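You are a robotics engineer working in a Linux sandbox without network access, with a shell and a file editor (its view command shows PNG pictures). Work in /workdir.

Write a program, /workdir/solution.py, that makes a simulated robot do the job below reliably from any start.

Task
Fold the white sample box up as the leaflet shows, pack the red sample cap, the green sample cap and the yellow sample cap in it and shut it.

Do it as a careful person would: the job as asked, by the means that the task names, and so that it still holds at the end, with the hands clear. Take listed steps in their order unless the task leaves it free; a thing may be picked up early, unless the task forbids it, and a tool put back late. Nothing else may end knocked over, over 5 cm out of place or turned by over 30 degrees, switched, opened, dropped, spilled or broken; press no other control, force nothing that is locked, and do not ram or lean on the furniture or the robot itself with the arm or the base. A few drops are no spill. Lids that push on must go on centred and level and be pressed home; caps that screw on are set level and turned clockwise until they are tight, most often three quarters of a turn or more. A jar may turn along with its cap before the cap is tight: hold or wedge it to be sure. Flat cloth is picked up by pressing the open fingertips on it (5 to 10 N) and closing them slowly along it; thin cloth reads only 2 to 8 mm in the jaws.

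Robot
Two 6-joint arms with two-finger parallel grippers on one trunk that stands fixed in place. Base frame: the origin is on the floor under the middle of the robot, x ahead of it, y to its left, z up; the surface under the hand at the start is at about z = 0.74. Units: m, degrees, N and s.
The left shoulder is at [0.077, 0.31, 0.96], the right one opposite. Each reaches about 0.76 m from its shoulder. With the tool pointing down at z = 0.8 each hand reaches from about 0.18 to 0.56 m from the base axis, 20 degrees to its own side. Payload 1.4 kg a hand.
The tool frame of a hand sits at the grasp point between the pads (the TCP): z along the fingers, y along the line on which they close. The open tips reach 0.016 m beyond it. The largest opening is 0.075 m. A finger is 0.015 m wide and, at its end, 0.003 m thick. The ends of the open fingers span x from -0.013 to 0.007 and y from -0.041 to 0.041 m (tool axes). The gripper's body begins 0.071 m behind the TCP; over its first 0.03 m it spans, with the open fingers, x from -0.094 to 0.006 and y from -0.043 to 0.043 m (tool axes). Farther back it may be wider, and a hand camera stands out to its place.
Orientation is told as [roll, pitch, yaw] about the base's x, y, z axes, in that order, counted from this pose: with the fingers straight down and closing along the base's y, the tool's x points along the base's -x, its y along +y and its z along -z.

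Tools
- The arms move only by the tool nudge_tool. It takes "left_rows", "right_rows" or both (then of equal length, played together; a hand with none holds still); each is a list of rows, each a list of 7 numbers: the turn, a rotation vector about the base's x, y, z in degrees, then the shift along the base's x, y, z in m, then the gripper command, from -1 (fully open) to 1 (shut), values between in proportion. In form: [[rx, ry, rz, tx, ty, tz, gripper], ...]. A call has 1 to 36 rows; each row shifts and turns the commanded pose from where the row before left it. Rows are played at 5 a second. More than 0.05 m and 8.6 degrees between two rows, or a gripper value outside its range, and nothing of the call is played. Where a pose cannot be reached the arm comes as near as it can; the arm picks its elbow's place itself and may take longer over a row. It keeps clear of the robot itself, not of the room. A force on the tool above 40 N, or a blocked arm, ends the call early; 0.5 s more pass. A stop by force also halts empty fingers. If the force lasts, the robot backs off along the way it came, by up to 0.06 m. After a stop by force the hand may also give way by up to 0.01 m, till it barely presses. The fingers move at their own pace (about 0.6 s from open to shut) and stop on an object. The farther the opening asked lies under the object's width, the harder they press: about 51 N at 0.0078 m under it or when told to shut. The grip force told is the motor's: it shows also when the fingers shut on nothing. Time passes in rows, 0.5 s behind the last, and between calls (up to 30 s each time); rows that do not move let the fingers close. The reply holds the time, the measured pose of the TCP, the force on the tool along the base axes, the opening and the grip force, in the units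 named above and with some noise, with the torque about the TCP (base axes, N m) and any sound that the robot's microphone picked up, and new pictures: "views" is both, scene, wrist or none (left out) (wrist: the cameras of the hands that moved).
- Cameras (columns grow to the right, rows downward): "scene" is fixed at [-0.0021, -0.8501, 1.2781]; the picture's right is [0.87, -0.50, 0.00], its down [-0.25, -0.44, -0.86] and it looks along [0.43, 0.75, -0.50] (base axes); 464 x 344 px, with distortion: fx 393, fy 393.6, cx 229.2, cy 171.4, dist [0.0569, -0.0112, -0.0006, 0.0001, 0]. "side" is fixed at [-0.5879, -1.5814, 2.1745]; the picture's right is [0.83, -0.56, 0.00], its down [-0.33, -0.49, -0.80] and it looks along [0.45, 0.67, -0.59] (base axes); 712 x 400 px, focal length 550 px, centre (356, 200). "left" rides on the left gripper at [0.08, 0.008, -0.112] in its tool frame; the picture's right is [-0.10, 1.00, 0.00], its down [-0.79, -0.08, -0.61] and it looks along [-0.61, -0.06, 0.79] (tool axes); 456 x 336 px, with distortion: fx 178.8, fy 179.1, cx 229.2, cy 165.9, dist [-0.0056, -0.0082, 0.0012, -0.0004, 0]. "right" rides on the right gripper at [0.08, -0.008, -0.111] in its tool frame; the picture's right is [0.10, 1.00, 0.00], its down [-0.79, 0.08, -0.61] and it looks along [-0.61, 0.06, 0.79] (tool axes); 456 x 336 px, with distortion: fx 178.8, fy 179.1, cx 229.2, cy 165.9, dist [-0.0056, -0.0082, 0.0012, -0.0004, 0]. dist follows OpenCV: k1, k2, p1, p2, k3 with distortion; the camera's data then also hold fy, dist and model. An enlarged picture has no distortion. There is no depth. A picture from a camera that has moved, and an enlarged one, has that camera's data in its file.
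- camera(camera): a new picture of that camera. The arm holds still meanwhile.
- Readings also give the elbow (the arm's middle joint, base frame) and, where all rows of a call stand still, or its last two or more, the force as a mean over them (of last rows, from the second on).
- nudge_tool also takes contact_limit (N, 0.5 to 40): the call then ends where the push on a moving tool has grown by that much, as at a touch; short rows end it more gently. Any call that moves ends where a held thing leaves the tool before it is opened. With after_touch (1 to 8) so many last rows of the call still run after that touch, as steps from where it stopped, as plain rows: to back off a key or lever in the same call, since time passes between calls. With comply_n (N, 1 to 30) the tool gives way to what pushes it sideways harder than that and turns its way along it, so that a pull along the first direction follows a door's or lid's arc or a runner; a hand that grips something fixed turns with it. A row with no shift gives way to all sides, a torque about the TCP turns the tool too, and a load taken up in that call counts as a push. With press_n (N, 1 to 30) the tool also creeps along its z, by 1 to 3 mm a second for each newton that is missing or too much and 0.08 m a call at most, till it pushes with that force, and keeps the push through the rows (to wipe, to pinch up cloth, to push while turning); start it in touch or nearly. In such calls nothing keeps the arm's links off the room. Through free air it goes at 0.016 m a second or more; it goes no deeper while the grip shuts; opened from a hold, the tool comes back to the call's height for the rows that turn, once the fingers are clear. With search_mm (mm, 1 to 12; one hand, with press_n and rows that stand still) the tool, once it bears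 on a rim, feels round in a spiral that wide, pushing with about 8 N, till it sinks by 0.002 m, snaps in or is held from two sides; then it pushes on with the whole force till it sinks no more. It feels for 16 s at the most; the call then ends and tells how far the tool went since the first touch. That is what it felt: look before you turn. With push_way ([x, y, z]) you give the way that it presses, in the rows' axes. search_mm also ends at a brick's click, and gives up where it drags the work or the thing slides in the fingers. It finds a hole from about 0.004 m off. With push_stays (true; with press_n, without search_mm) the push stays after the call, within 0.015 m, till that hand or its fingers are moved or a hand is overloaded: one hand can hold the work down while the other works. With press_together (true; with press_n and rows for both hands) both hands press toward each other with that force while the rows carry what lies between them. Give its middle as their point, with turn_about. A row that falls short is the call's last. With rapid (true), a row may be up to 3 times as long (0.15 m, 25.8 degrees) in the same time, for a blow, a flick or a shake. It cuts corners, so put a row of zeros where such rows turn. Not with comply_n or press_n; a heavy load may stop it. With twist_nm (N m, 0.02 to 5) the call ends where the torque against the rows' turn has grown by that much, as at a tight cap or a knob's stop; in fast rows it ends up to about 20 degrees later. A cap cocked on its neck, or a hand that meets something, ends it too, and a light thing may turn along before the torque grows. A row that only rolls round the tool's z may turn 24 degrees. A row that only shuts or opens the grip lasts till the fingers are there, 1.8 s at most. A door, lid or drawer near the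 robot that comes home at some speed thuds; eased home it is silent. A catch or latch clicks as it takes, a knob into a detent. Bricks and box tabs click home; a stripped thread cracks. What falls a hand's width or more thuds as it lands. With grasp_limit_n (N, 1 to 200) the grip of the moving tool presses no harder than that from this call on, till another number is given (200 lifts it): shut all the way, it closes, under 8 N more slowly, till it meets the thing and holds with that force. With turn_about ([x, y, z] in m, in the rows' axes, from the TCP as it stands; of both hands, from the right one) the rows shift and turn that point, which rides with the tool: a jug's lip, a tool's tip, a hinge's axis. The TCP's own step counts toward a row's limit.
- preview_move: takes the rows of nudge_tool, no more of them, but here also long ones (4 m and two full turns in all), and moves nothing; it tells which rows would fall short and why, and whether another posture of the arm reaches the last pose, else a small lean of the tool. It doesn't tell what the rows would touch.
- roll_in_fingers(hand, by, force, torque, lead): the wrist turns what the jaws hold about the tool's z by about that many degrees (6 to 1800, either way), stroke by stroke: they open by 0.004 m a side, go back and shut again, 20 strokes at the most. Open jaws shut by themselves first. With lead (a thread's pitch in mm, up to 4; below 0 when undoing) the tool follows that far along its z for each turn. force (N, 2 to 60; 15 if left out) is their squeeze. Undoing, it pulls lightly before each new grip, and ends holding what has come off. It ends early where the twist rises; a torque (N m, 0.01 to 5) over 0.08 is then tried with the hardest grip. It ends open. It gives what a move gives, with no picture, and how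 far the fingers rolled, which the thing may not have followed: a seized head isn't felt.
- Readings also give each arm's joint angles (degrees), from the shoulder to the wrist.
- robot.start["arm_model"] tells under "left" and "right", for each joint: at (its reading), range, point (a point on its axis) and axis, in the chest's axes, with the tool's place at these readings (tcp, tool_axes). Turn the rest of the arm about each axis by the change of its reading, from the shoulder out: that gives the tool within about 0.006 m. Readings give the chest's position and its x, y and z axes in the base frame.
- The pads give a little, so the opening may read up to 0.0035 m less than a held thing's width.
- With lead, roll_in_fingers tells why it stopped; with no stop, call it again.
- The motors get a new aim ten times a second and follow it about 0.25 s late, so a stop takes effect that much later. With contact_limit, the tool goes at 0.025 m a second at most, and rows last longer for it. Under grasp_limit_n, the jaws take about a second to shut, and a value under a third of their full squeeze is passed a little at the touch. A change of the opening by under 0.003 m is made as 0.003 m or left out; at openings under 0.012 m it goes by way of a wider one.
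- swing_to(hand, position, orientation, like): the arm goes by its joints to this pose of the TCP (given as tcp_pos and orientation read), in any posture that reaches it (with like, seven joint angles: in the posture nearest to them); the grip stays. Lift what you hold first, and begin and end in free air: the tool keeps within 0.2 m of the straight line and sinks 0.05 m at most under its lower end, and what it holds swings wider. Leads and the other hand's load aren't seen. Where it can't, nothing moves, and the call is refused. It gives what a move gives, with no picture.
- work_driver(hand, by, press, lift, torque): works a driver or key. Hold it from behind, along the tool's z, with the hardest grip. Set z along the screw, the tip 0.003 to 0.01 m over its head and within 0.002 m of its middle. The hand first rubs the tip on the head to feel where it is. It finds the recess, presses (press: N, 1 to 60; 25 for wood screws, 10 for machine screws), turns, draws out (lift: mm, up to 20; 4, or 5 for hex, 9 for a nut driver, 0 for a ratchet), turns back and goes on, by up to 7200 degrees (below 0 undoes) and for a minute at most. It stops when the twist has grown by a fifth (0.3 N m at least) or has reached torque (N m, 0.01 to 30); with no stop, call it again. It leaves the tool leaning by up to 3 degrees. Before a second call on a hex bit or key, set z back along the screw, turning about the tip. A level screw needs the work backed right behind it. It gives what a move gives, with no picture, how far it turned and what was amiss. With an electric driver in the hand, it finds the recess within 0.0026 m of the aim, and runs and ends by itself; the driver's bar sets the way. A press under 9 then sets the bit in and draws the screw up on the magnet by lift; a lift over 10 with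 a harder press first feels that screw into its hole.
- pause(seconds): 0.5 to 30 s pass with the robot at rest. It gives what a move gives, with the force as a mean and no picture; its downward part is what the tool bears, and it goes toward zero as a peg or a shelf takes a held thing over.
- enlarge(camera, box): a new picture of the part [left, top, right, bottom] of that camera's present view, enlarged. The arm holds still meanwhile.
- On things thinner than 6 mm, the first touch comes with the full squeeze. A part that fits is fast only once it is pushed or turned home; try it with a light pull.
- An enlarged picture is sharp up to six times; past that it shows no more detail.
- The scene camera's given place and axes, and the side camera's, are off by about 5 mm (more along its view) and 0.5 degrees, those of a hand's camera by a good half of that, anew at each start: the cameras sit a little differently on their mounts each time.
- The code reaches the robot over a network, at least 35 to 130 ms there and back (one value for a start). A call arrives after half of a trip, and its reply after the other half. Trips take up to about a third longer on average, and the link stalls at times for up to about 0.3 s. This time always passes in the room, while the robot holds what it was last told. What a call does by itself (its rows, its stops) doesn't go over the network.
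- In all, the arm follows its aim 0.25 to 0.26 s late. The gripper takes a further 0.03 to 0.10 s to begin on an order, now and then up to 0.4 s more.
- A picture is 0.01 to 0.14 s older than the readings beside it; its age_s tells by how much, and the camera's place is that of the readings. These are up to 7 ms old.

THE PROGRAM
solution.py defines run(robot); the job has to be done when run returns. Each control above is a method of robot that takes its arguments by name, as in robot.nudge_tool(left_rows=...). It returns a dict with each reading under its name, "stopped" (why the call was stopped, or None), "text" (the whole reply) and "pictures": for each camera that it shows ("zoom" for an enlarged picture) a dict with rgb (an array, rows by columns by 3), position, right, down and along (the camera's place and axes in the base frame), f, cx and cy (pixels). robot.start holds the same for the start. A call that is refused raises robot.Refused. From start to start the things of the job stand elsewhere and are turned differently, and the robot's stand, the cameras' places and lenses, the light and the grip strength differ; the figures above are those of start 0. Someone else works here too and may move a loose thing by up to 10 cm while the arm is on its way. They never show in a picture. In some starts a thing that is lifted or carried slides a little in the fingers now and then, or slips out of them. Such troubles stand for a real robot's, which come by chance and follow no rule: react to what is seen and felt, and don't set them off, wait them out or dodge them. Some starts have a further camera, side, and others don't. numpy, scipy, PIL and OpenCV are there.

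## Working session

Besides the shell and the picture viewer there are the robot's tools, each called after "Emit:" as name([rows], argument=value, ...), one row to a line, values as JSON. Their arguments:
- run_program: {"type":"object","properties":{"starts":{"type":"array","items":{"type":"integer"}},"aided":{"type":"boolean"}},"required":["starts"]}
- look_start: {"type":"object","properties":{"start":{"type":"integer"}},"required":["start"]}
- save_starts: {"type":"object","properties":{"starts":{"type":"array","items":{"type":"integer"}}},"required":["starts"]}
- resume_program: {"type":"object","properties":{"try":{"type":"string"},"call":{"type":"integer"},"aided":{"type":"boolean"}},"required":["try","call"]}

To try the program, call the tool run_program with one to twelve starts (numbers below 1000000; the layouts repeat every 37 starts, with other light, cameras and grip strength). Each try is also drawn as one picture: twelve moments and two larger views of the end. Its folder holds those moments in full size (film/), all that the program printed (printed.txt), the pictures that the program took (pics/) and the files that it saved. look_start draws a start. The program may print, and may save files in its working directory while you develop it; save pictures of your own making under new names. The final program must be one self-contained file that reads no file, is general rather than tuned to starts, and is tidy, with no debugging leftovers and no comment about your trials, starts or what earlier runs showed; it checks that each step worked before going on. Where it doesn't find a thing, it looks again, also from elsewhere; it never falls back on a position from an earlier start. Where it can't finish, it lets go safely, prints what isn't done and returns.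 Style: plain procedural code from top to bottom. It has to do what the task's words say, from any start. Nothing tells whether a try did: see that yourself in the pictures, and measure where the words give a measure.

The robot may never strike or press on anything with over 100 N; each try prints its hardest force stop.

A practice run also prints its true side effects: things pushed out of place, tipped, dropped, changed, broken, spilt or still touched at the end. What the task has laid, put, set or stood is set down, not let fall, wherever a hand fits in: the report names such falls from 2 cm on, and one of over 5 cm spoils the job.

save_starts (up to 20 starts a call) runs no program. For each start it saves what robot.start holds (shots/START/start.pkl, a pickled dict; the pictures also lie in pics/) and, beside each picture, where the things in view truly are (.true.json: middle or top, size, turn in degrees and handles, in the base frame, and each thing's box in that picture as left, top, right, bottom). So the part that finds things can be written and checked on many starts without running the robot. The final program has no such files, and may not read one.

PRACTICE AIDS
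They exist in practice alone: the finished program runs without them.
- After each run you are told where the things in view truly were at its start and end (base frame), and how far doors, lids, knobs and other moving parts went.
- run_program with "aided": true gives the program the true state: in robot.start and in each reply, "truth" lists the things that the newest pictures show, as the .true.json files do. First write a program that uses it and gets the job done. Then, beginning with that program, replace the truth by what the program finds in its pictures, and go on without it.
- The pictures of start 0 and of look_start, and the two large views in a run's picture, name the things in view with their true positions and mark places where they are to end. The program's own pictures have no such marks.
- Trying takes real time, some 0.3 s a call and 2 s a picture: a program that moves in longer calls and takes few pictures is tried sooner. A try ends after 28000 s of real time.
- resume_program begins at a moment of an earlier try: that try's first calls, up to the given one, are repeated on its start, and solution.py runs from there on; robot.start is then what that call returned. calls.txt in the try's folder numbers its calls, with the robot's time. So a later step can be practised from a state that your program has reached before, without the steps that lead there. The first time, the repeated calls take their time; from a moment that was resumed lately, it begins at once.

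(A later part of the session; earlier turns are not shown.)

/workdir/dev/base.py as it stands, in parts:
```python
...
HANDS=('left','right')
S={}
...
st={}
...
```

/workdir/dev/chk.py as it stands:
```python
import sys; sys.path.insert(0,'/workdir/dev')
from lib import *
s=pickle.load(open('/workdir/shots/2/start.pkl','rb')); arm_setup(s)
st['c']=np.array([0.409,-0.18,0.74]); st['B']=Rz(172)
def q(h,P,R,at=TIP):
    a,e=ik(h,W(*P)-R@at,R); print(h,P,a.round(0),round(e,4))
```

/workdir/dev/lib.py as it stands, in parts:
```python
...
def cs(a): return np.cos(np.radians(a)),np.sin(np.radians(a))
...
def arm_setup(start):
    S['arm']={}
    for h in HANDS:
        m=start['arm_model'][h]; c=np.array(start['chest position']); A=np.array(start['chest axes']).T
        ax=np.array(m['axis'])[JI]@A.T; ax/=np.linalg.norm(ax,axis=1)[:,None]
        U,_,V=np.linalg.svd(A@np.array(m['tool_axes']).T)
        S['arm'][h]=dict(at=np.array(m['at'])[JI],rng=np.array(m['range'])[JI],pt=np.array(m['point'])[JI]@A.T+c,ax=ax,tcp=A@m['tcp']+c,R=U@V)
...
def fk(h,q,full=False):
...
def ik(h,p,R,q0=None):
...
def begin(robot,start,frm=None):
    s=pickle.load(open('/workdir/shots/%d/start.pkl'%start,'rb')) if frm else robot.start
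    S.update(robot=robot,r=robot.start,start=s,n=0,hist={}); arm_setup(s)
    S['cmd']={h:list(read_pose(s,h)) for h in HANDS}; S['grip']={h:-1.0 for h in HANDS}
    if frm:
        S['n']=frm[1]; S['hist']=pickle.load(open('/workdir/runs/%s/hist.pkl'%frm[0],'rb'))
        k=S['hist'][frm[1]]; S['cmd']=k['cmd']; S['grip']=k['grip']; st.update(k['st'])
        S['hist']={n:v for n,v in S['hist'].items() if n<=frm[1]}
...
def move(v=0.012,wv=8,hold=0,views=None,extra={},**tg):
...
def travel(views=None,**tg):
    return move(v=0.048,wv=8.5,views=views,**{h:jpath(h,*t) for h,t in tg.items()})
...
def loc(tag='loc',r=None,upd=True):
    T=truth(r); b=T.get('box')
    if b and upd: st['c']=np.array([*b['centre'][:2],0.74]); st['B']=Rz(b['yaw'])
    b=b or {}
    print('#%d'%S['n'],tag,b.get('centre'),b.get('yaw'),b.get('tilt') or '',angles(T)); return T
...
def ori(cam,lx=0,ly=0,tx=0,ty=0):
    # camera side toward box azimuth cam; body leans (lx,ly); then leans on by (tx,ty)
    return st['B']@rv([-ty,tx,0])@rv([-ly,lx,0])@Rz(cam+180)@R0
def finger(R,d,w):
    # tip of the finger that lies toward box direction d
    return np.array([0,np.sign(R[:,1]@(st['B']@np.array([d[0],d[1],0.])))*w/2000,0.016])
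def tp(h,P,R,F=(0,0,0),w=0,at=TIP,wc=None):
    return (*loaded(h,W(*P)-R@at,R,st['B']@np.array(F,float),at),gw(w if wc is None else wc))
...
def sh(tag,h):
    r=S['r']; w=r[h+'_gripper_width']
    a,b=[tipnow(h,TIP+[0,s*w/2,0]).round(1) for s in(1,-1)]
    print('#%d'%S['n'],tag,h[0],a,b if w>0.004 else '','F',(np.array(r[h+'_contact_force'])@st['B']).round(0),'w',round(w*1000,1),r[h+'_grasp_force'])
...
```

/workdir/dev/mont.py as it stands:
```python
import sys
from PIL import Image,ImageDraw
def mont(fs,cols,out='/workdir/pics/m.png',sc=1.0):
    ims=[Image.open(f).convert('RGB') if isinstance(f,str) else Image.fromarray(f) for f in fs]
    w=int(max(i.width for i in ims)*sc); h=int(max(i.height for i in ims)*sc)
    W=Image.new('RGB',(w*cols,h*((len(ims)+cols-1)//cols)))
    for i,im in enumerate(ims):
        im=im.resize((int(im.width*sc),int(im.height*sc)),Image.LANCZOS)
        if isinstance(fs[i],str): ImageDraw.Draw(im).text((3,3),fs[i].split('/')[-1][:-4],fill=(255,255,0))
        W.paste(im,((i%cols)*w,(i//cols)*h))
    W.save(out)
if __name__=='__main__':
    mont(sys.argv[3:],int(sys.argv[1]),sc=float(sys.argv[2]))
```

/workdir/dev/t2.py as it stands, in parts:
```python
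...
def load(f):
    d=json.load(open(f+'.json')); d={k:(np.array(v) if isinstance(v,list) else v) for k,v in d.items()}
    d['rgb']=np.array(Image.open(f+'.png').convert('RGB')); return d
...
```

Emit:
run_program(starts=[2], aided=true)

```text
start 2: the program ran to its end; ended at 38 s after 18 calls; force stops 0; side effects: sample carton is still touched; picture: runs/022_start2/film.png
truly, at the start (base frame, m): white sample box middle [0.409, -0.18, 0.741], turned 172.0 degrees; red sample cap middle [0.278, 0.177, 0.753], turned 145.0 degrees; white sample box inside top [0.409, -0.182, 0.743], turned 172.0 degrees; green sample cap middle [0.496, 0.147, 0.753], turned 28.0 degrees; yellow sample cap middle [0.381, 0.129, 0.753], turned 1.0 degrees; white sample box right side middle [0.298, -0.164, 0.741], turned to 0.0 degrees (shut 90.0, open 0.0); white sample box right front ear middle [0.315, -0.048, 0.741], turned to -0.0 degrees (shut 90.0, open 0.0); white sample box front wall middle [0.426, -0.064, 0.741], turned to -0.0 degrees (shut 90.0, open 0.0); white sample box right back ear middle [0.282, -0.28, 0.741], turned to 0.0 degrees (shut 90.0, open 0.0); purple paste jar middle [0.235, 0.345, 0.759], turned -90.0 degrees; white sample box inner wall middle [0.434, -0.007, 0.741], turned to 0.0 degrees (shut 90.0, open 0.0); white sample box wall top middle [0.43, -0.035, 0.741], turned to -0.0 degrees (shut 90.0, open 0.0); white sample box back wall middle [0.393, -0.296, 0.741], turned to -0.0 degrees (shut 90.0, open 0.0); white sample box left side middle [0.52, -0.196, 0.741], turned to 0.0 degrees (shut 90.0, open 0.0); teal box middle [0.42, 0.43, 0.767], turned -90.0 degrees; white sample box left front ear middle [0.537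, -0.08, 0.741], turned to -0.0 degrees (shut 90.0, open 0.0)
truly, at the end (base frame, m): white sample box middle [0.414, -0.18, 0.741], turned 171.0 degrees; red sample cap middle [0.278, 0.177, 0.753], turned 145.0 degrees; white sample box inside top [0.414, -0.181, 0.743], turned 171.0 degrees; green sample cap middle [0.496, 0.147, 0.753], turned 28.0 degrees; yellow sample cap middle [0.381, 0.129, 0.753], turned 1.0 degrees; white sample box front wall middle [0.432, -0.064, 0.742], turned to 0.0 degrees (shut 90.0, open 0.0); white sample box wall top middle [0.437, -0.035, 0.742], turned to -0.0 degrees (shut 90.0, open 0.0); white sample box right side middle [0.304, -0.162, 0.746], turned to 10.0 degrees (shut 90.0, open 0.0); white sample box right front ear middle [0.322, -0.046, 0.746], turned to 0.0 degrees (shut 90.0, open 0.0); white sample box inner wall middle [0.441, -0.007, 0.742], turned to -0.0 degrees (shut 90.0, open 0.0); white sample box right back ear middle [0.286, -0.278, 0.746], turned to 0.0 degrees (shut 90.0, open 0.0); white sample box back wall middle [0.396, -0.296, 0.741], turned to 0.0 degrees (shut 90.0, open 0.0); white sample box left side middle [0.525, -0.197, 0.742], turned to 0.0 degrees (shut 90.0, open 0.0); white sample box left front ear middle [0.543, -0.081, 0.742], turned to 0.0 degrees (shut 90.0, open 0.0); white sample box left back ear middle [0.506, -0.313, 0.742], turned to 0.0 degrees (shut 90.0, open 0.0); white sample box right lid wing middle [0.277, -0.394, 0.742], turned to 0.0 degrees (shut 90.0, open 0.0)
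truly, parts that move: white sample box right side turns from 90 (shut) to 0 (open) degrees: 0 at the start, 0 to 33.9 on the way, 10 at the end; white sample box right front ear turns from 90 (shut) to 0 (open) degrees: -0 at the start, -0 to -0 on the way, 0 at the end; white sample box front wall turns from 90 (shut) to 0 (open) degrees: -0 at the start, -0 to -0 on the way, 0 at the end; white sample box right back ear turns from 90 (shut) to 0 (open) degrees: 0 at the start, 0 to 0 on the way, 0 at the end; white sample box inner wall turns from 90 (shut) to 0 (open) degrees: 0 at the start, 0 to 0 on the way, -0 at the end; white sample box wall top turns from 90 (shut) to 0 (open) degrees: -0 at the start, -0 to -0 on the way, -0 at the end; white sample box back wall turns from 90 (shut) to 0 (open) degrees: -0 at the start, -0 to -0 on the way, 0 at the end; white sample box left side turns from 90 (shut) to 0 (open) degrees: 0 at the start, 0 to 0 on the way, 0 at the end
#0 loc [0.409, -0.18, 0.741] 172.0  
REACH 4 right hand out of reach, approached as far as the arm can row 15 (row 15: the arm would meet the robot's body; short by 0.005 m and 1.0 de
#4 down r [154.1  48.9   0.3] [79.7 50.   2.9] F [-6. -0. 24.] w 74.5 0.1
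#5 close r [149.9  50.5  -1. ] [92.7 51.4 -0.2] F [ 1.  0. 24.] w 57.2 14.9
#6 lift r [132.9  48.5  28.6] [92.2 48.9  4.2] F [ 3.  1. 20.] w 47.5 14.0
#9 pinched [0.414, -0.18, 0.742] 171.0  rs=10
#13 hold l [ 18.5 -52.7  -2.8]  F [-1. -1. 22.] w 0.0 43.3
#15 plow r [30.3 42.9 14.8] [-44.4  42.4  19.8] F [ 0. -0.  1.] w 74.9 0.0
#16 over [0.414, -0.18, 0.741] 171.0  rs=10
#18 back [0.414, -0.18, 0.741] 171.0  rs=10
```

```bash
cd /workdir; python3 dev/mont.py 2 1 runs/022_start2/pics/000_side.png runs/022_start2/pics/000_scene.png runs/022_start2/pics/016_zoom.png runs/022_start2/pics/009_zoom.png; python3 - <<'E'
import pickle,collections,re
P=pickle.load(open('/workdir/runs/010_start21/prev.pkl','rb'))
print(collections.Counter(p[0] for p in P))
print(collections.Counter(re.sub(r'[-\d.]+','#',p[-1])[:110] for p in P).most_common(12))
print(P[0][-1]); print(P[-1][-1])
E
```

```text
Counter({'two': 365, 'one': 155})
[('right hand would fall short: row # (row #: the arm would meet the other arm; short by # m and # degrees; anoth', 243), ("right hand would fall short: row # (row #: the arm would meet the robot's body; short by # m and # degrees; no", 137), ('right hand would fall short: row # (row #: the arm would meet the other arm; short by # m and # degrees; no cl', 86), ('every row is in reach', 34), ('right hand would fall short: row # (row #: joint # at its end (# is at the shoulder); short by # m and # degre', 12), ('right hand would fall short: row #, # (row #: joint # at its end (# is at the shoulder); short by # m and # de', 4), ('left hand would fall short: row # (row #: joint # at its end (# is at the shoulder); short by # m and # degree', 2), ("right hand would fall short: row #, # (row #: the arm can't take that pose from this posture; short by # m and", 1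), ('left hand would fall short: row #, # (row #: joint # at its end (# is at the shoulder); short by # m and # deg', 1)]
right hand would fall short: row 3 (row 3: the arm would meet the robot's body; short by 0.042 m and 0.0 degrees; no clear posture reaches the last pose from here)
right hand would fall short: row 3 (row 3: the arm would meet the other arm; short by 0.123 m and 0.0 degrees; another posture of the arm reaches the last pose)Traceback (most recent call last):
  File "/workdir/dev/mont.py", line 13, in <module>
    mont(sys.argv[3:],int(sys.argv[1]),sc=float(sys.argv[2]))
    ~~~~^^^^^^^^^^^^^^^^^^^^^^^^^^^^^^^^^^^^^^^^^^^^^^^^^^^^^
  File "/workdir/dev/mont.py", line 4, in mont
    ims=[Image.open(f).convert('RGB') if isinstance(f,str) else Image.fromarray(f) for f in fs]
         ~~~~~~~~~~^^^
    fp = builtins.open(filename, "rb")
FileNotFoundError: [Errno 2] No such file or directory: 'runs/022_start2/pics/016_zoom.png'
```

View /workdir/pics/m.png

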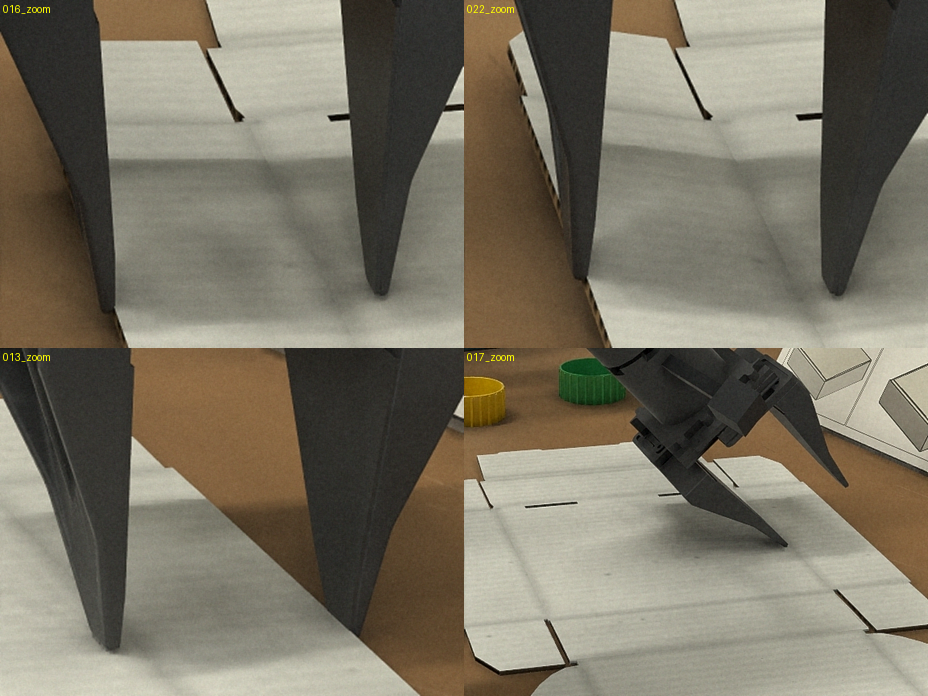

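```bash
cd /workdir; ls runs/022_start2/pics/*.png; python3 dev/mont.py 2 1 runs/022_start2/pics/000_side.png runs/022_start2/pics/000_scene.png $(ls runs/022_start2/pics/*zoom.png | head -2); python3 - <<'E'
exec(open('/workdir/dev/chk.py').read())
import re
P=pickle.load(open('/workdir/runs/010_start21/prev.pkl','rb'))
s=pickle.load(open('/workdir/shots/21/start.pkl','rb')); arm_setup(s)
D=[]
for k in P:
    if k[0]=='one' and 'body' in k[-1]:
        m=re.search(r'short by ([\d.]+) m and ([\d.]+) deg',k[-1]); d=float(m[1]); a=float(m[2])
        p0,p1,R=np.array(k[1]),np.array(k[2]),k[3]
        if a>0.5 or d>np.linalg.norm(p1-p0)-0.002: continue
        p=p1+(p0-p1)/np.linalg.norm(p1-p0)*d
        q,e=ik('right',p,R); _,_,pts,axs,_=fk('right',q,True)
        D.append((p,R,q,pts))
print(len(D)); pickle.dump(D,open('/workdir/dev/body.pkl','wb'))
for p,R,q,pts in D[::3]: print(p.round(3),q.round(0),'wp',pts[3].round(3),'cam',(p+R@[.08,0,-.112]).round(3),'back',(p+R@[-.096,0,-.07]).round(3))
E
```

```text
runs/022_start2/pics/000_left.png
runs/022_start2/pics/000_right.png
runs/022_start2/pics/000_scene.png
runs/022_start2/pics/000_side.png
runs/022_start2/pics/012_zoom.png
runs/022_start2/pics/022_zoom.png
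runs/022_start2/pics/024_zoom.png
137
[ 0.212 -0.393  0.856] [-49.  -8. 143.  41.  74.  13.] wp [ 0.19  -0.452  1.089] cam [ 0.147 -0.338  0.964] back [ 0.241 -0.487  0.922]
[ 0.318 -0.265  0.805] [ 34.   9. 163. -28. 130. -17.] wp [ 0.186 -0.213  0.985] cam [ 0.188 -0.289  0.842] back [ 0.324 -0.18   0.887]
[ 0.228 -0.075  0.818] [ 47.  -2. 152.   7.  94.  89.] wp [ 0.186 -0.165  1.043] cam [ 0.134 -0.046  0.915] back [ 0.274 -0.158  0.89 ]
[ 0.204 -0.362  0.858] [-22. -21. 148.  50.  77. -77.] wp [ 0.205 -0.359  1.104] cam [ 0.145 -0.448  0.948] back [ 0.249 -0.3    0.949]
[ 0.274 -0.236  0.764] [ 27.   7. 159.   2.  89. -91.] wp [ 0.211 -0.223  1.   ] cam [ 0.293 -0.319  0.872] back [ 0.216 -0.159  0.834]
[ 0.277 -0.046  0.804] [ 49.  13. 138.  -0.  93.  13.] wp [ 0.224 -0.109  1.034] cam [ 0.179 -0.124  0.862] back [ 0.32  -0.023  0.912]
[ 0.212 -0.393  0.849] [-18. -16. 149.  46.  89. -92.] wp [ 0.218 -0.352  1.09 ] cam [ 0.187 -0.471  0.959] back [ 0.237 -0.302  0.92 ]
[ 0.261 -0.148  0.787] [ 54.   4. 162. -16. 106. -42.] wp [ 0.152 -0.172  1.   ] cam [ 0.212 -0.251  0.864] back [ 0.217 -0.07   0.866]
[ 0.264 -0.106  0.786] [ 48.  16. 134.  28. 112. 102.] wp [ 0.238 -0.102  1.03 ] cam [ 0.189 -0.019  0.861] back [ 0.295 -0.164  0.885]
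[ 0.324 -0.318  0.864] [ -7. -30. 174. -24.  86.   2.] wp [ 0.139 -0.309  1.024] cam [ 0.187 -0.306  0.852] back [ 0.312 -0.325  0.982]
[ 0.274 -0.147  0.825] [ 58.  12. 137.  26. 113. -55.] wp [ 0.194 -0.088  1.039] cam [ 0.258 -0.203  0.95 ] back [ 0.217 -0.05   0.863]
[ 0.275 -0.073  0.761] [ 51.  22. 136.  14. 112. 107.] wp [ 0.228 -0.094  1.001] cam [0.195 0.008 0.839] back [ 0.295 -0.142  0.856]
[ 0.284 -0.097  0.791] [ 36.   8. 153. -11.  93.  72.] wp [ 0.216 -0.187  1.008] cam [ 0.176 -0.074  0.873] back [ 0.326 -0.175  0.871]
[ 0.252 -0.183  0.856] [ 72.  14. 147.  23. 148. -16.] wp [ 0.127 -0.09   1.005] cam [ 0.151 -0.227  0.939] back [ 0.21  -0.073  0.865]
[ 0.241 -0.299  0.797] [  1. -16. 164.  18.  76. -86.] wp [ 0.186 -0.297  1.037] cam [ 0.217 -0.404  0.883] back [ 0.224 -0.223  0.887]
[ 0.283 -0.186  0.862] [ 53. -21. 168.  -6. 116. -69.] wp [ 0.126 -0.213  1.033] cam [ 0.234 -0.281  0.948] back [ 0.201 -0.109  0.903]
[ 0.213 -0.092  0.857] [ 64.   4. 130.  40.  95. -53.] wp [ 0.171 -0.068  1.095] cam [ 0.236 -0.17   0.969] back [ 0.162 -0.01   0.926]
[ 0.247 -0.202  0.826] [ 51.   0. 148.  25. 112. -31.] wp [ 0.187 -0.143  1.049] cam [ 0.191 -0.265  0.936] back [ 0.238 -0.098  0.883]
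[ 0.212 -0.389  0.771] [-29.   7. 151.  22.  78. -62.] wp [ 0.234 -0.398  1.016] cam [ 0.135 -0.452  0.867] back [ 0.286 -0.352  0.857]
[ 0.216 -0.223  0.879] [ 41. -12. 140.  48. 104.  -4.] wp [ 0.207 -0.173  1.116] cam [ 0.136 -0.264  0.983] back [ 0.268 -0.145  0.952]
[ 0.29  -0.285  0.759] [-12.  13. 156.  -6.  59. -33.] wp [ 0.242 -0.34   0.989] cam [ 0.185 -0.358  0.809] back [ 0.341 -0.287  0.867]
[ 0.212 -0.327  0.861] [  16.  -37.  160.   50.   99. -103.] wp [ 0.155 -0.272  1.089] cam [ 0.231 -0.383  0.985] back [ 0.155 -0.236  0.912]
[ 0.299 -0.208  0.802] [ 35.  -3. 165. -11. 125.  78.] wp [ 0.175 -0.22   1.01 ] cam [ 0.195 -0.124  0.833] back [ 0.289 -0.259  0.908]
[ 0.283 -0.116  0.796] [ 44.   8. 170. -44.  84. -61.] wp [ 0.152 -0.212  0.979] cam [ 0.266 -0.245  0.84 ] back [ 0.212 -0.078  0.884]
[ 0.248 -0.137  0.845] [ 63.  -4. 149.  13. 120. -12.] wp [ 0.148 -0.13   1.059] cam [ 0.159 -0.217  0.913] back [ 0.232 -0.052  0.927]
[ 0.285 -0.284  0.77 ] [ -9.   9. 153.   3.  65. -31.] wp [ 0.254 -0.33   1.006] cam [ 0.185 -0.354  0.833] back [ 0.345 -0.279  0.873]
[ 0.204 -0.172  0.856] [ 29. -21. 151.  38.  90.  76.] wp [ 0.192 -0.226  1.094] cam [ 0.129 -0.124  0.961] back [ 0.257 -0.248  0.93 ]
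[ 0.243 -0.24   0.833] [ 36. -27. 165.  13. 110.  -5.] wp [ 0.149 -0.235  1.055] cam [ 0.126 -0.286  0.888] back [ 0.268 -0.184  0.935]
[ 0.287 -0.207  0.86 ] [ 48. -17. 161.  11. 114. -85.] wp [ 0.151 -0.199  1.05 ] cam [ 0.265 -0.274  0.978] back [ 0.199 -0.132  0.887]
[ 0.24  -0.175  0.774] [ 34.  -1. 163.  -6.  78. -48.] wp [ 0.184 -0.217  1.009] cam [ 0.213 -0.292  0.841] back [ 0.23  -0.115  0.876]
[ 0.233 -0.312  0.851] [ 14. -31. 159.  29. 103. -21.] wp [ 0.171 -0.272  1.082] cam [ 0.124 -0.342  0.93 ] back [ 0.279 -0.25   0.941]
[ 0.252 -0.296  0.835] [ -5. -22. 158.  21.  84.   5.] wp [ 0.194 -0.312  1.071] cam [ 0.134 -0.29   0.905] back [ 0.31  -0.316  0.936]
[ 0.298 -0.037  0.753] [ 56.  35. 116.  28. 122.  93.] wp [ 0.251 -0.015  0.991] cam [0.194 0.036 0.806] back [ 0.331 -0.067  0.863]
[ 0.242 -0.138  0.846] [ 30. -28. 171.  -3.  88.  84.] wp [ 0.138 -0.255  1.033] cam [ 0.135 -0.112  0.928] back [ 0.261 -0.24   0.904]
[0.322 0.    0.785] [ 55.  25. 132. -11. 117.  53.] wp [ 0.222 -0.067  0.996] cam [ 0.188 -0.003  0.816] back [ 0.348 -0.027  0.897]
[ 0.228 -0.208  0.831] [ 22. -27. 162.  23.  96.  67.] wp [ 0.167 -0.257  1.063] cam [ 0.133 -0.154  0.916] back [ 0.263 -0.281  0.918]
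[0.189 0.012 0.848] [ 80.  30. 101.  59. 130.  83.] wp [0.124 0.071 1.072] cam [0.057 0.031 0.883] back [0.222 0.039 0.959]
[ 0.32  -0.258  0.799] [-12.   7. 167. -34.  63.  31.] wp [ 0.194 -0.329  0.985] cam [ 0.191 -0.245  0.844] back [ 0.34  -0.339  0.883]
[ 0.231 -0.186  0.767] [ 41.  12. 147.  17.  88. -45.] wp [ 0.225 -0.157  1.01 ] cam [ 0.223 -0.273  0.873] back [ 0.235 -0.095  0.843]
[ 0.242 -0.186  0.769] [ 47.  11. 150.   9. 101. -30.] wp [ 0.202 -0.15   1.005] cam [ 0.193 -0.261  0.874] back [ 0.248 -0.092  0.842]
[ 0.318 -0.147  0.828] [ 51.   5. 151.  -5. 140.  67.] wp [ 0.185 -0.148  1.022] cam [ 0.193 -0.089  0.826] back [ 0.307 -0.165  0.945]
[ 0.315 -0.227  0.773] [ 29.  12. 152.  -7. 120.  38.] wp [ 0.234 -0.204  0.999] cam [ 0.192 -0.182  0.815] back [ 0.353 -0.226  0.885]
[ 0.282 -0.31   0.754] [ 16.  15. 172. -38. 104. -47.] wp [ 0.174 -0.266  0.964] cam [ 0.184 -0.369  0.832] back [ 0.287 -0.22   0.831]
[ 0.18 -0.07  0.86] [ 59. -16. 150.  19.  98.  62.] wp [ 0.146 -0.157  1.086] cam [ 0.066 -0.094  0.933] back [ 0.245 -0.105  0.952]
[ 0.199 -0.069  0.827] [ 72.   7. 136.  29. 125.  69.] wp [ 0.136 -0.063  1.061] cam [ 0.069 -0.064  0.872] back [ 0.237 -0.059  0.939]
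[ 0.216 -0.104  0.843] [ 33. -10. 154.  18.  78.  89.] wp [ 0.2   -0.208  1.059] cam [ 0.151 -0.081  0.962] back [ 0.265 -0.202  0.89 ]
```

View /workdir/pics/m.png

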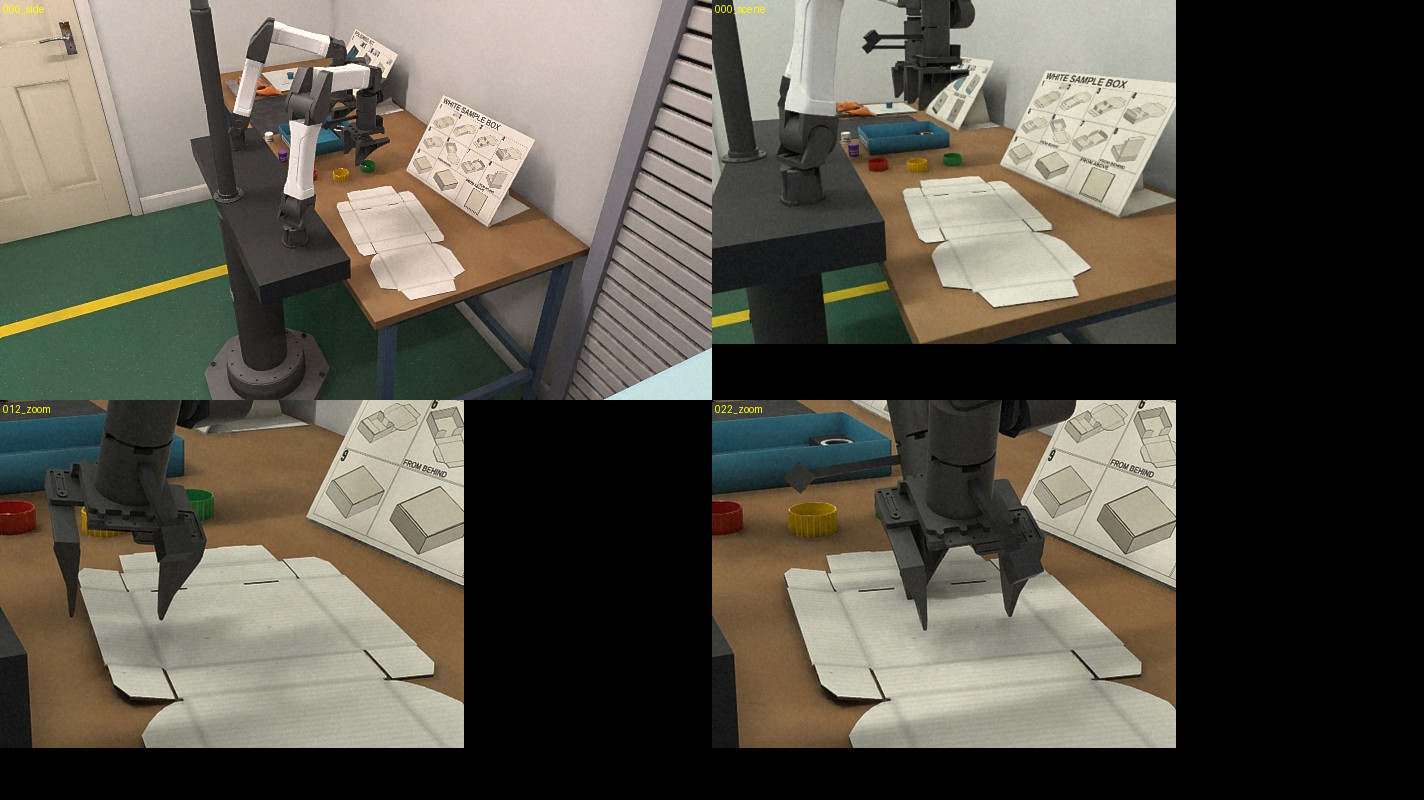

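```bash
cd /workdir; cat > dev/geo.py <<'E'
def chain(a,b,r,n): return [(*(np.array(a,float)+(np.array(b,float)-a)*t),r) for t in np.linspace(0,1,n)]
BODY=np.array([(x,y,-75,13) for x in(-84,-58,-32,-6) for y in(-31,0,31)]+chain((-44,0,-112),(-44,0,-175),29,4)+chain((0,0,-150),(60,0,-131),9,4)+[(90,0,-121,19)])/1000
FINGER=np.array([(0,1.6,13,3),(0,2,4,4),(-10,2,4,4),(1,3,-9,5),(-22,3,-9,5),(1,6,-24,6),(-18,6,-24,6),(-36,6,-24,6),(-4,13,-50,11),(-30,13,-50,11),(-52,13,-48,11),(-72,13,-56,10),(-88,13,-60,8)])/1000
def spheres(h,q,w):
    p,R,pts,axs,J=fk(h,q,True)
    F=FINGER+[0,w/2000,0,0]; H=np.vstack([F,F*[1,-1,1,1],BODY]); H=np.c_[p+H[:,:3]@R.T,H[:,3]]
    out=(pts[4]-pts[5])@axs[4]; o=axs[4]*np.sign(out); c=pts[4]-o*abs(out)
    wrist=[(*(c+o*0.04),.036),(*(c+o*0.066),.036),(*c,.03),(*pts[3],.036),(*((pts[3]+c+o*0.07)/2),.028)]
    fore=chain(pts[2],pts[3],.033,8)[:-1]
    upper=chain(pts[1],pts[2],.036,8)+chain(pts[0]-[0,0,.05],pts[0],.04,3)
    return H,np.array(wrist),np.array(fore),np.array(upper)
def gap(A,B): return (np.linalg.norm(A[:,None,:3]-B[None,:,:3],axis=2)-A[:,None,3]-B[None,:,3]).min()
def boxgap(A,lo,hi): return (np.linalg.norm(np.maximum(np.maximum(lo-A[:,:3],A[:,:3]-hi),0),axis=1)-A[:,3]).min()
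E
python3 - <<'E'
exec(open('/workdir/dev/chk.py').read()); exec(open('/workdir/dev/geo.py').read())
import re
s=pickle.load(open('/workdir/shots/21/start.pkl','rb')); arm_setup(s)
D=pickle.load(open('/workdir/dev/body.pkl','rb'))
out=[]
for p,R,q,pts in D:
    H,Wr,Fo,Up=spheres('right',q,75)
    lo,hi=np.array([-1,-.42,.79]),np.array([.15,.42,.85])
    out.append([boxgap(H,lo,hi),boxgap(Wr,lo,hi),gap(H,Up),gap(Wr,Up),gap(H,Fo[:-2])])
out=np.array(out)*1000; k=out[:,:4].argmin(1)
for i in range(4): print(i,np.sort(out[k==i,i]).round(0).astype(int))
P=pickle.load(open('/workdir/runs/010_start21/prev.pkl','rb'))
res=[]
for k in P:
    if k[0]=='two' and 'other arm' in k[-1] and k[-1].startswith('right') and 'left hand' not in k[-1]:
        m=re.search(r'short by ([\d.]+) m and ([\d.]+) deg',k[-1]); d=float(m[1]); a=float(m[2])
        p0,p1,R=np.array(k[1]),np.array(k[2]),k[3]
        if a>0.5 or d>np.linalg.norm(p1-p0)-0.002: continue
        p=p1+(p0-p1)/np.linalg.norm(p1-p0)*d
        A=spheres('right',ik('right',p,R)[0],75); B=spheres('left',ik('left',np.array(k[4]),k[5])[0],75)
        G=np.array([[gap(a,b) for b in B] for a in A])*1000
        res.append((*np.unravel_index(G.argmin(),G.shape),G.min()))
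res=np.array(res)
for i in range(4):
  for j in range(i,4):
    m=(np.minimum(res[:,0],res[:,1])==i)&(np.maximum(res[:,0],res[:,1])==j)
    if m.any(): print(i,j,m.sum(),np.percentile(res[m,2],[0,10,25,50,75,90,100]).round(0))
E
```

```text
0 [ 3  4  4  4  5  5  5  5  5  5  6  6  6  6  6  6  6  6  6  7  8  9  9  9 10 11 11 12 12 13 13 13 14 14 14 14 15 15 15 15 15 15 15 15 15 15 15 15 15 16 16 16 16 16 16 16 16 16 17 18 18 18 18 18 18 18
 18 19 19 19 19 19 19 19 19 19 19 19 19 19 19 19 19 20 20 20 20 20 20 20 20 20 20 20 20 20 20 21 21 21 21 21 21 21 21 21 22 22 22 22 22 22 23 23 23 24 24 26]
1 [13 25]
2 [-4  2  4  6  7  7 11 13 14 14 14 15 17 21]
3 [12 12 25]
0 0 265 [-35. -20. -17. -12.  -8.  -2.  15.]
0 1 38 [-21. -16.  -6.  -2.   4.   9.  14.]
1 1 23 [-8. -6. -3. -1.  5. 16. 18.]
1 2 3 [-11.  -8.  -4.   3.   5.   6.   7.]
```

```bash
cd /workdir; cat >> dev/geo.py <<'E'
def gaps(poses):
    out={}; A={}
    for h,(p,R,w) in poses.items():
        q,e=ik(h,p,R); A[h]=H,Wr,Fo,Up=spheres(h,q,w); r=S['arm'][h]['rng']
        out[h[0]]=dict(q=q.round(0),lim=round(float(np.minimum(q-r[:,0],r[:,1]-q).min()-e*1000)),slab=round(1000*boxgap(np.vstack([H,Wr]),np.array([-1,-.42,.79]),np.array([.15,.42,.86]))),own=round(1000*gap(np.vstack([H,Wr]),Up)))
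    if len(A)==2: out['two']=round(1000*gap(np.vstack(A['left']),np.vstack(A['right'])))
    return out
E
python3 - <<'E'
exec(open('/workdir/dev/chk.py').read()); exec(open('/workdir/dev/geo.py').read())
Hh=pickle.load(open('/workdir/runs/022_start2/hist.pkl','rb'))
for n in (1,2,3,4,5,6,13,14,15):
    c=Hh[n]['cmd']; print(n,c['right'][0].round(3),gaps({h:(*c[h],75) for h in HANDS}))
print([v for k,v in Hh[4]['r'].items() if 'reach' in k])
E
```

```text
1 [ 0.295 -0.214  0.822] {'l': {'q': array([20., 20., 87., 73., 90., 21.]), 'lim': 15, 'slab': 217, 'own': 116}, 'r': {'q': array([ 22.,   1., 141.,  26.,  79., -60.]), 'lim': 34, 'slab': 79, 'own': 128}, 'two': 265}
2 [ 0.295 -0.214  0.766] {'l': {'q': array([20., 20., 87., 73., 90., 21.]), 'lim': 15, 'slab': 217, 'own': 116}, 'r': {'q': array([ 22.,  13., 146.,   9.,  79., -60.]), 'lim': 29, 'slab': 79, 'own': 115}, 'two': 269}
3 [ 0.292 -0.216  0.756] {'l': {'q': array([20., 20., 87., 73., 90., 21.]), 'lim': 15, 'slab': 217, 'own': 116}, 'r': {'q': array([ 22.,  15., 147.,   7.,  80., -60.]), 'lim': 28, 'slab': 76, 'own': 112}, 'two': 272}
4 [ 0.207 -0.237  0.734] {'l': {'q': array([20., 20., 87., 73., 90., 21.]), 'lim': 15, 'slab': 217, 'own': 116}, 'r': {'q': array([ 22.,  21., 151.,  15.,  76., -58.]), 'lim': 24, 'slab': 8, 'own': 97}, 'two': 299}
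5 [ 0.212 -0.237  0.734] {'l': {'q': array([20., 20., 87., 73., 90., 21.]), 'lim': 15, 'slab': 217, 'own': 116}, 'r': {'q': array([ 21.,  21., 150.,  15.,  76., -58.]), 'lim': 25, 'slab': 12, 'own': 100}, 'two': 298}
6 [ 0.334 -0.221  0.722] {'l': {'q': array([20., 20., 87., 73., 90., 21.]), 'lim': 15, 'slab': 217, 'own': 116}, 'r': {'q': array([ 12.,  44., 110.,  41.,  70., -73.]), 'lim': 45, 'slab': 143, 'own': 179}, 'two': 302}
13 [ 0.278 -0.211  0.787] {'l': {'q': array([43., 73., 66., 39., 82., 35.]), 'lim': 45, 'slab': 108, 'own': 180}, 'r': {'q': array([ 19.,  16., 135.,  31.,  72., -62.]), 'lim': 40, 'slab': 75, 'own': 144}, 'two': 94}
14 [ 0.302 -0.213  0.758] {'l': {'q': array([43., 73., 66., 39., 82., 35.]), 'lim': 45, 'slab': 108, 'own': 180}, 'r': {'q': array([ 17.,  17., 143.,  11.,  72., -63.]), 'lim': 32, 'slab': 89, 'own': 124}, 'two': 91}
15 [ 0.401 -0.231  0.767] {'l': {'q': array([43., 73., 66., 39., 82., 35.]), 'lim': 45, 'slab': 108, 'own': 180}, 'r': {'q': array([ 10.,  30., 119.,  24.,  72., -71.]), 'lim': 47, 'slab': 187, 'own': 172}, 'two': 65}
["row 15 (row 15: the arm would meet the robot's body; short by 0.005 m and 1.0 degrees)"]
```

```bash
cd /workdir; cat >> dev/ops.py <<'E'
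def hold(h,P,R,N=22,side=(0,0)):
    up=tp(h,(P[0],P[1],P[2]+70),R)
    travel(**{h:up})
    move(**{h:[tp(h,(P[0],P[1],P[2]+8),R)]},v=0.025)
    move(**{h:[tp(h,P,R,(0,0,-2))]},v=0.004,hold=1)
    st['hold'+h]=(P,R); press(h,N,side)
def press(h,N,side=(0,0)):
    P,R=st['hold'+h]
    move(**{h:[tp(h,P,R,(side[0]*k*k,side[1]*k*k,-N*k)) for k in(.33,.66,1)]} if S['r'][h+'_contact_force'][2]<10 else {h:[tp(h,P,R,(*side,-N))]},v=0.015,hold=1); sh('hold',h)
def lift(h,C,d,L,R,steps,Q=11,Fp=4):
    C=np.array([*C,0.]); d=np.array([*d,0.]); up=np.array([0,0,1.])
    at=finger(R,d,75)
    def pose(x,z,F=(0,0,0)): return tp(h,C+x*d+z*up,R,F,75,at)
    travel(**{h:pose(L+6,60)})
    move(**{h:[pose(L+6,8)]},v=0.025)
    move(**{h:[pose(L+6,0,-3*up)]},v=0.004,hold=1); sh('touch',h)
    move(**{h:[pose(L,0,-4*up-4*d),pose(L,0,-5*up-Q*d)]},v=0.012,hold=1); sh('pre',h)
    a=0
    for b in steps:
        P=[]
        for th in np.linspace(a,b,int((b-a)/5)+2)[1:]:
            c,s=cs(th); P.append(pose(L*c+3*s,3+L*s-3*c,-Q*(c*d+s*up)+Fp*(c*up-s*d)))
        move(**{h:P},v=0.012,hold=1); sh('lift%d'%b,h); T=loc(upd=False); a=b
        if max(T[k]['now'] for k in T if 'now' in T[k])<b-15: break
E
cat > dev/e9.py <<'E'
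def run(robot):
    begin(robot,2); loc(r=robot.start)
    hold('left',(12,-30,3),ori(0,8,-27),26,(4,0))
    lift('right',(86.4,30),(1,0),51.6,ori(90,0,15,8,0),(15,30,45,60,75,90,105))
E
cat dev/lib.py dev/ops.py dev/e9.py > solution.py
```

```text
(no output)
```

Emit:
run_program(starts=[2], aided=true)

```text
start 2: the program ran to its end; ended at 21 s after 12 calls; force stops 0; side effects: sample carton front is still touched; picture: runs/023_start2/film.png
truly, at the start (base frame, m): white sample box middle [0.409, -0.18, 0.741], turned 172.0 degrees; red sample cap middle [0.278, 0.177, 0.753], turned 145.0 degrees; white sample box inside top [0.409, -0.182, 0.743], turned 172.0 degrees; green sample cap middle [0.496, 0.147, 0.753], turned 28.0 degrees; yellow sample cap middle [0.381, 0.129, 0.753], turned 1.0 degrees; white sample box right side middle [0.298, -0.164, 0.741], turned to 0.0 degrees (shut 90.0, open 0.0); white sample box right front ear middle [0.315, -0.048, 0.741], turned to -0.0 degrees (shut 90.0, open 0.0); white sample box front wall middle [0.426, -0.064, 0.741], turned to -0.0 degrees (shut 90.0, open 0.0); white sample box right back ear middle [0.282, -0.28, 0.741], turned to 0.0 degrees (shut 90.0, open 0.0); purple paste jar middle [0.235, 0.345, 0.759], turned -90.0 degrees; white sample box inner wall middle [0.434, -0.007, 0.741], turned to 0.0 degrees (shut 90.0, open 0.0); white sample box wall top middle [0.43, -0.035, 0.741], turned to -0.0 degrees (shut 90.0, open 0.0); white sample box back wall middle [0.393, -0.296, 0.741], turned to -0.0 degrees (shut 90.0, open 0.0); white sample box left side middle [0.52, -0.196, 0.741], turned to 0.0 degrees (shut 90.0, open 0.0); teal box middle [0.42, 0.43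, 0.767], turned -90.0 degrees; white sample box left front ear middle [0.537, -0.08, 0.741], turned to -0.0 degrees (shut 90.0, open 0.0)
truly, at the end (base frame, m): white sample box middle [0.433, -0.162, 0.742], turned -177.0 degrees; red sample cap middle [0.278, 0.177, 0.753], turned 145.0 degrees; white sample box inside top [0.433, -0.163, 0.743], turned -177.0 degrees; green sample cap middle [0.496, 0.147, 0.753], turned 28.0 degrees; yellow sample cap middle [0.381, 0.129, 0.753], turned 1.0 degrees; white sample box right front ear middle [0.314, -0.051, 0.742], turned to 0.0 degrees (shut 90.0, open 0.0); white sample box front wall middle [0.426, -0.044, 0.741], turned to -0.0 degrees (shut 90.0, open 0.0); white sample box wall top middle [0.424, -0.016, 0.741], turned to 0.1 degrees (shut 90.0, open 0.0); white sample box inner wall middle [0.423, 0.013, 0.742], turned to 0.0 degrees (shut 90.0, open 0.0); white sample box right side middle [0.321, -0.168, 0.742], turned to 0.1 degrees (shut 90.0, open 0.0); white sample box back wall middle [0.44, -0.279, 0.742], turned to -0.0 degrees (shut 90.0, open 0.0); white sample box right back ear middle [0.328, -0.285, 0.742], turned to -0.0 degrees (shut 90.0, open 0.0); white sample box left side middle [0.545, -0.155, 0.742], turned to 0.0 degrees (shut 90.0, open 0.0); white sample box left front ear middle [0.538, -0.037, 0.742], turned to 0.0 degrees (shut 90.0, open 0.0); white sample box left back ear middle [0.552, -0.271, 0.742], turned to 0.0 degrees (shut 90.0, open 0.0); white sample box lid middle [0.447, -0.39, 0.742], turned to 0.0 degrees (shut 90.0, open 0.0)
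truly, parts that move: white sample box right side turns from 90 (shut) to 0 (open) degrees: 0 at the start, 0 to 0.1 on the way, 0.1 at the end; white sample box right front ear turns from 90 (shut) to 0 (open) degrees: -0 at the start, -0 to -0 on the way, 0 at the end; white sample box front wall turns from 90 (shut) to 0 (open) degrees: -0 at the start, -0 to -0 on the way, -0 at the end; white sample box right back ear turns from 90 (shut) to 0 (open) degrees: 0 at the start, 0 to 0 on the way, -0 at the end; white sample box inner wall turns from 90 (shut) to 0 (open) degrees: 0 at the start, 0 to 0 on the way, 0 at the end; white sample box wall top turns from 90 (shut) to 0 (open) degrees: -0 at the start, -0 to 0.1 on the way, 0.1 at the end; white sample box back wall turns from 90 (shut) to 0 (open) degrees: -0 at the start, -0 to -0 on the way, -0 at the end; white sample box left side turns from 90 (shut) to 0 (open) degrees: 0 at the start, 0 to 0 on the way, 0 at the end
#0 loc [0.409, -0.18, 0.741] 172.0  
REACH 1 left hand out of reach, approached as far as the arm can row 10 (row 10: the arm would meet the other arm; short by 0.033 m and 3.0 degre
REACH 2 left hand out of reach, approached as far as the arm can row 1 (row 1: the arm would meet the other arm; short by 0.014 m and 0.0 degrees
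REACH 3 left hand out of reach, approached as far as the arm can row 2 (row 2: the arm would meet the other arm; short by 0.003 m and 0.0 degrees
#4 hold l [  71.1 -125.5    2.2]  F [-3.  2. 11.] w 0.0 41.6
#7 touch r [145.6  31.    1.9] [71.4 30.9 12. ] F [1. 1. 5.] w 74.9 0.0
#8 pre r [52.5  9.6 23. ] [-14.9  12.   55.5] F [ 0.  0. -0.] w 74.9 0.0
#9 lift15 r [39.5  2.4 46.6] [-26.3   5.7  82.2] F [-1. -0.  0.] w 74.9 0.1
#10 loc [0.433, -0.162, 0.742] -177.0  
#11 lift30 r [41.3  7.1 54.5] [-25.1   9.7  89.1] F [-0.  1. -1.] w 74.9 0.1
#12 loc [0.433, -0.162, 0.742] -177.0
```

```bash
cd /workdir; cat > dev/e9.py <<'E'
def run(robot):
    begin(robot,2); loc(r=robot.start)
    RB=ori(90,0,15,8,0)
    travel(right=tp('right',(110,60,80),RB,w=75))
    hold('left',(12,-30,3),ori(0,8,-27),26,(4,0))
    lift('right',(86.4,30),(1,0),51.6,RB,(15,30,45,60,75,90,105),Q=9)
E
cat dev/lib.py dev/ops.py dev/e9.py > solution.py
```

```text
(no output)
```

Emit:
run_program(starts=[2], aided=true)

```text
start 2: the program ran to its end; ended at 24 s after 13 calls; force stops 0; side effects: sample carton is still touched; picture: runs/024_start2/film.png
truly, at the start (base frame, m): white sample box middle [0.409, -0.18, 0.741], turned 172.0 degrees; red sample cap middle [0.278, 0.177, 0.753], turned 145.0 degrees; white sample box inside top [0.409, -0.182, 0.743], turned 172.0 degrees; green sample cap middle [0.496, 0.147, 0.753], turned 28.0 degrees; yellow sample cap middle [0.381, 0.129, 0.753], turned 1.0 degrees; white sample box right side middle [0.298, -0.164, 0.741], turned to 0.0 degrees (shut 90.0, open 0.0); white sample box right front ear middle [0.315, -0.048, 0.741], turned to -0.0 degrees (shut 90.0, open 0.0); white sample box front wall middle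 [0.426, -0.064, 0.741], turned to -0.0 degrees (shut 90.0, open 0.0); white sample box right back ear middle [0.282, -0.28, 0.741], turned to 0.0 degrees (shut 90.0, open 0.0); purple paste jar middle [0.235, 0.345, 0.759], turned -90.0 degrees; white sample box inner wall middle [0.434, -0.007, 0.741], turned to 0.0 degrees (shut 90.0, open 0.0); white sample box wall top middle [0.43, -0.035, 0.741], turned to -0.0 degrees (shut 90.0, open 0.0); white sample box back wall middle [0.393, -0.296, 0.741], turned to -0.0 degrees (shut 90.0, open 0.0); white sample box left side middle [0.52, -0.196, 0.741], turned to 0.0 degrees (shut 90.0, open 0.0); teal box middle [0.42, 0.43, 0.767], turned -90.0 degrees; white sample box left front ear middle [0.537, -0.08, 0.741], turned to -0.0 degrees (shut 90.0, open 0.0)
truly, at the end (base frame, m): white sample box middle [0.432, -0.178, 0.741], turned 174.0 degrees; red sample cap middle [0.278, 0.177, 0.753], turned 145.0 degrees; white sample box inside top [0.431, -0.179, 0.743], turned 174.0 degrees; green sample cap middle [0.496, 0.147, 0.753], turned 28.0 degrees; yellow sample cap middle [0.381, 0.129, 0.753], turned 1.0 degrees; white sample box front wall middle [0.443, -0.061, 0.742], turned to 0.0 degrees (shut 90.0, open 0.0); white sample box right side middle [0.32, -0.166, 0.742], turned to 1.3 degrees (shut 90.0, open 0.0); white sample box right front ear middle [0.332, -0.05, 0.742], turned to -0.0 degrees (shut 90.0, open 0.0); white sample box wall top middle [0.446, -0.032, 0.742], turned to -0.0 degrees (shut 90.0, open 0.0); white sample box back wall middle [0.42, -0.294, 0.741], turned to -0.0 degrees (shut 90.0, open 0.0); white sample box inner wall middle [0.449, -0.004, 0.742], turned to -0.0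 degrees (shut 90.0, open 0.0); white sample box right back ear middle [0.308, -0.283, 0.742], turned to -0.0 degrees (shut 90.0, open 0.0); white sample box left side middle [0.543, -0.189, 0.742], turned to 0.1 degrees (shut 90.0, open 0.0); white sample box left front ear middle [0.555, -0.072, 0.742], turned to 0.0 degrees (shut 90.0, open 0.0); white sample box left back ear middle [0.531, -0.305, 0.742], turned to 0.1 degrees (shut 90.0, open 0.0); white sample box lid middle [0.409, -0.406, 0.741], turned to -0.0 degrees (shut 90.0, open 0.0)
truly, parts that move: white sample box right side turns from 90 (shut) to 0 (open) degrees: 0 at the start, 0 to 1.3 on the way, 1.3 at the end; white sample box right front ear turns from 90 (shut) to 0 (open) degrees: -0 at the start, -0 to -0 on the way, -0 at the end; white sample box front wall turns from 90 (shut) to 0 (open) degrees: -0 at the start, -0 to -0 on the way, 0 at the end; white sample box right back ear turns from 90 (shut) to 0 (open) degrees: 0 at the start, 0 to 0 on the way, -0 at the end; white sample box inner wall turns from 90 (shut) to 0 (open) degrees: 0 at the start, 0 to 0 on the way, -0 at the end; white sample box wall top turns from 90 (shut) to 0 (open) degrees: -0 at the start, -0 to -0 on the way, -0 at the end; white sample box back wall turns from 90 (shut) to 0 (open) degrees: -0 at the start, -0 to -0 on the way, -0 at the end; white sample box left side turns from 90 (shut) to 0 (open) degrees: 0 at the start, 0 to 0.1 on the way, 0.1 at the end
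#0 loc [0.409, -0.18, 0.741] 172.0  
STOP stopped in row 15 (left hand): the arm was blocked (hand on something outside); the commanded pose is now the measured one
#5 hold l [ 13.7 -31.3   4.3]  F [-1.  1.  3.] w 0.0 40.8
#8 touch r [147.3  30.8   1.7] [73.  31.  11.2] F [0. 1. 7.] w 74.9 0.0
#9 pre r [143.1  30.9   1.9] [68.8 31.8 11.1] F [10.  0.  9.] w 74.9 0.2
#10 lift15 r [55.6  5.3 38.9] [-12.4   7.8  70.2] F [-0. -1. -1.] w 74.9 0.1
#11 loc [0.432, -0.178, 0.741] 174.0  rs=1
#12 lift30 r [53.1  8.5 49.6] [-14.9  10.7  80.9] F [-1.  1.  0.] w 74.9 0.1
#13 loc [0.432, -0.178, 0.741] 174.0  rs=1
```

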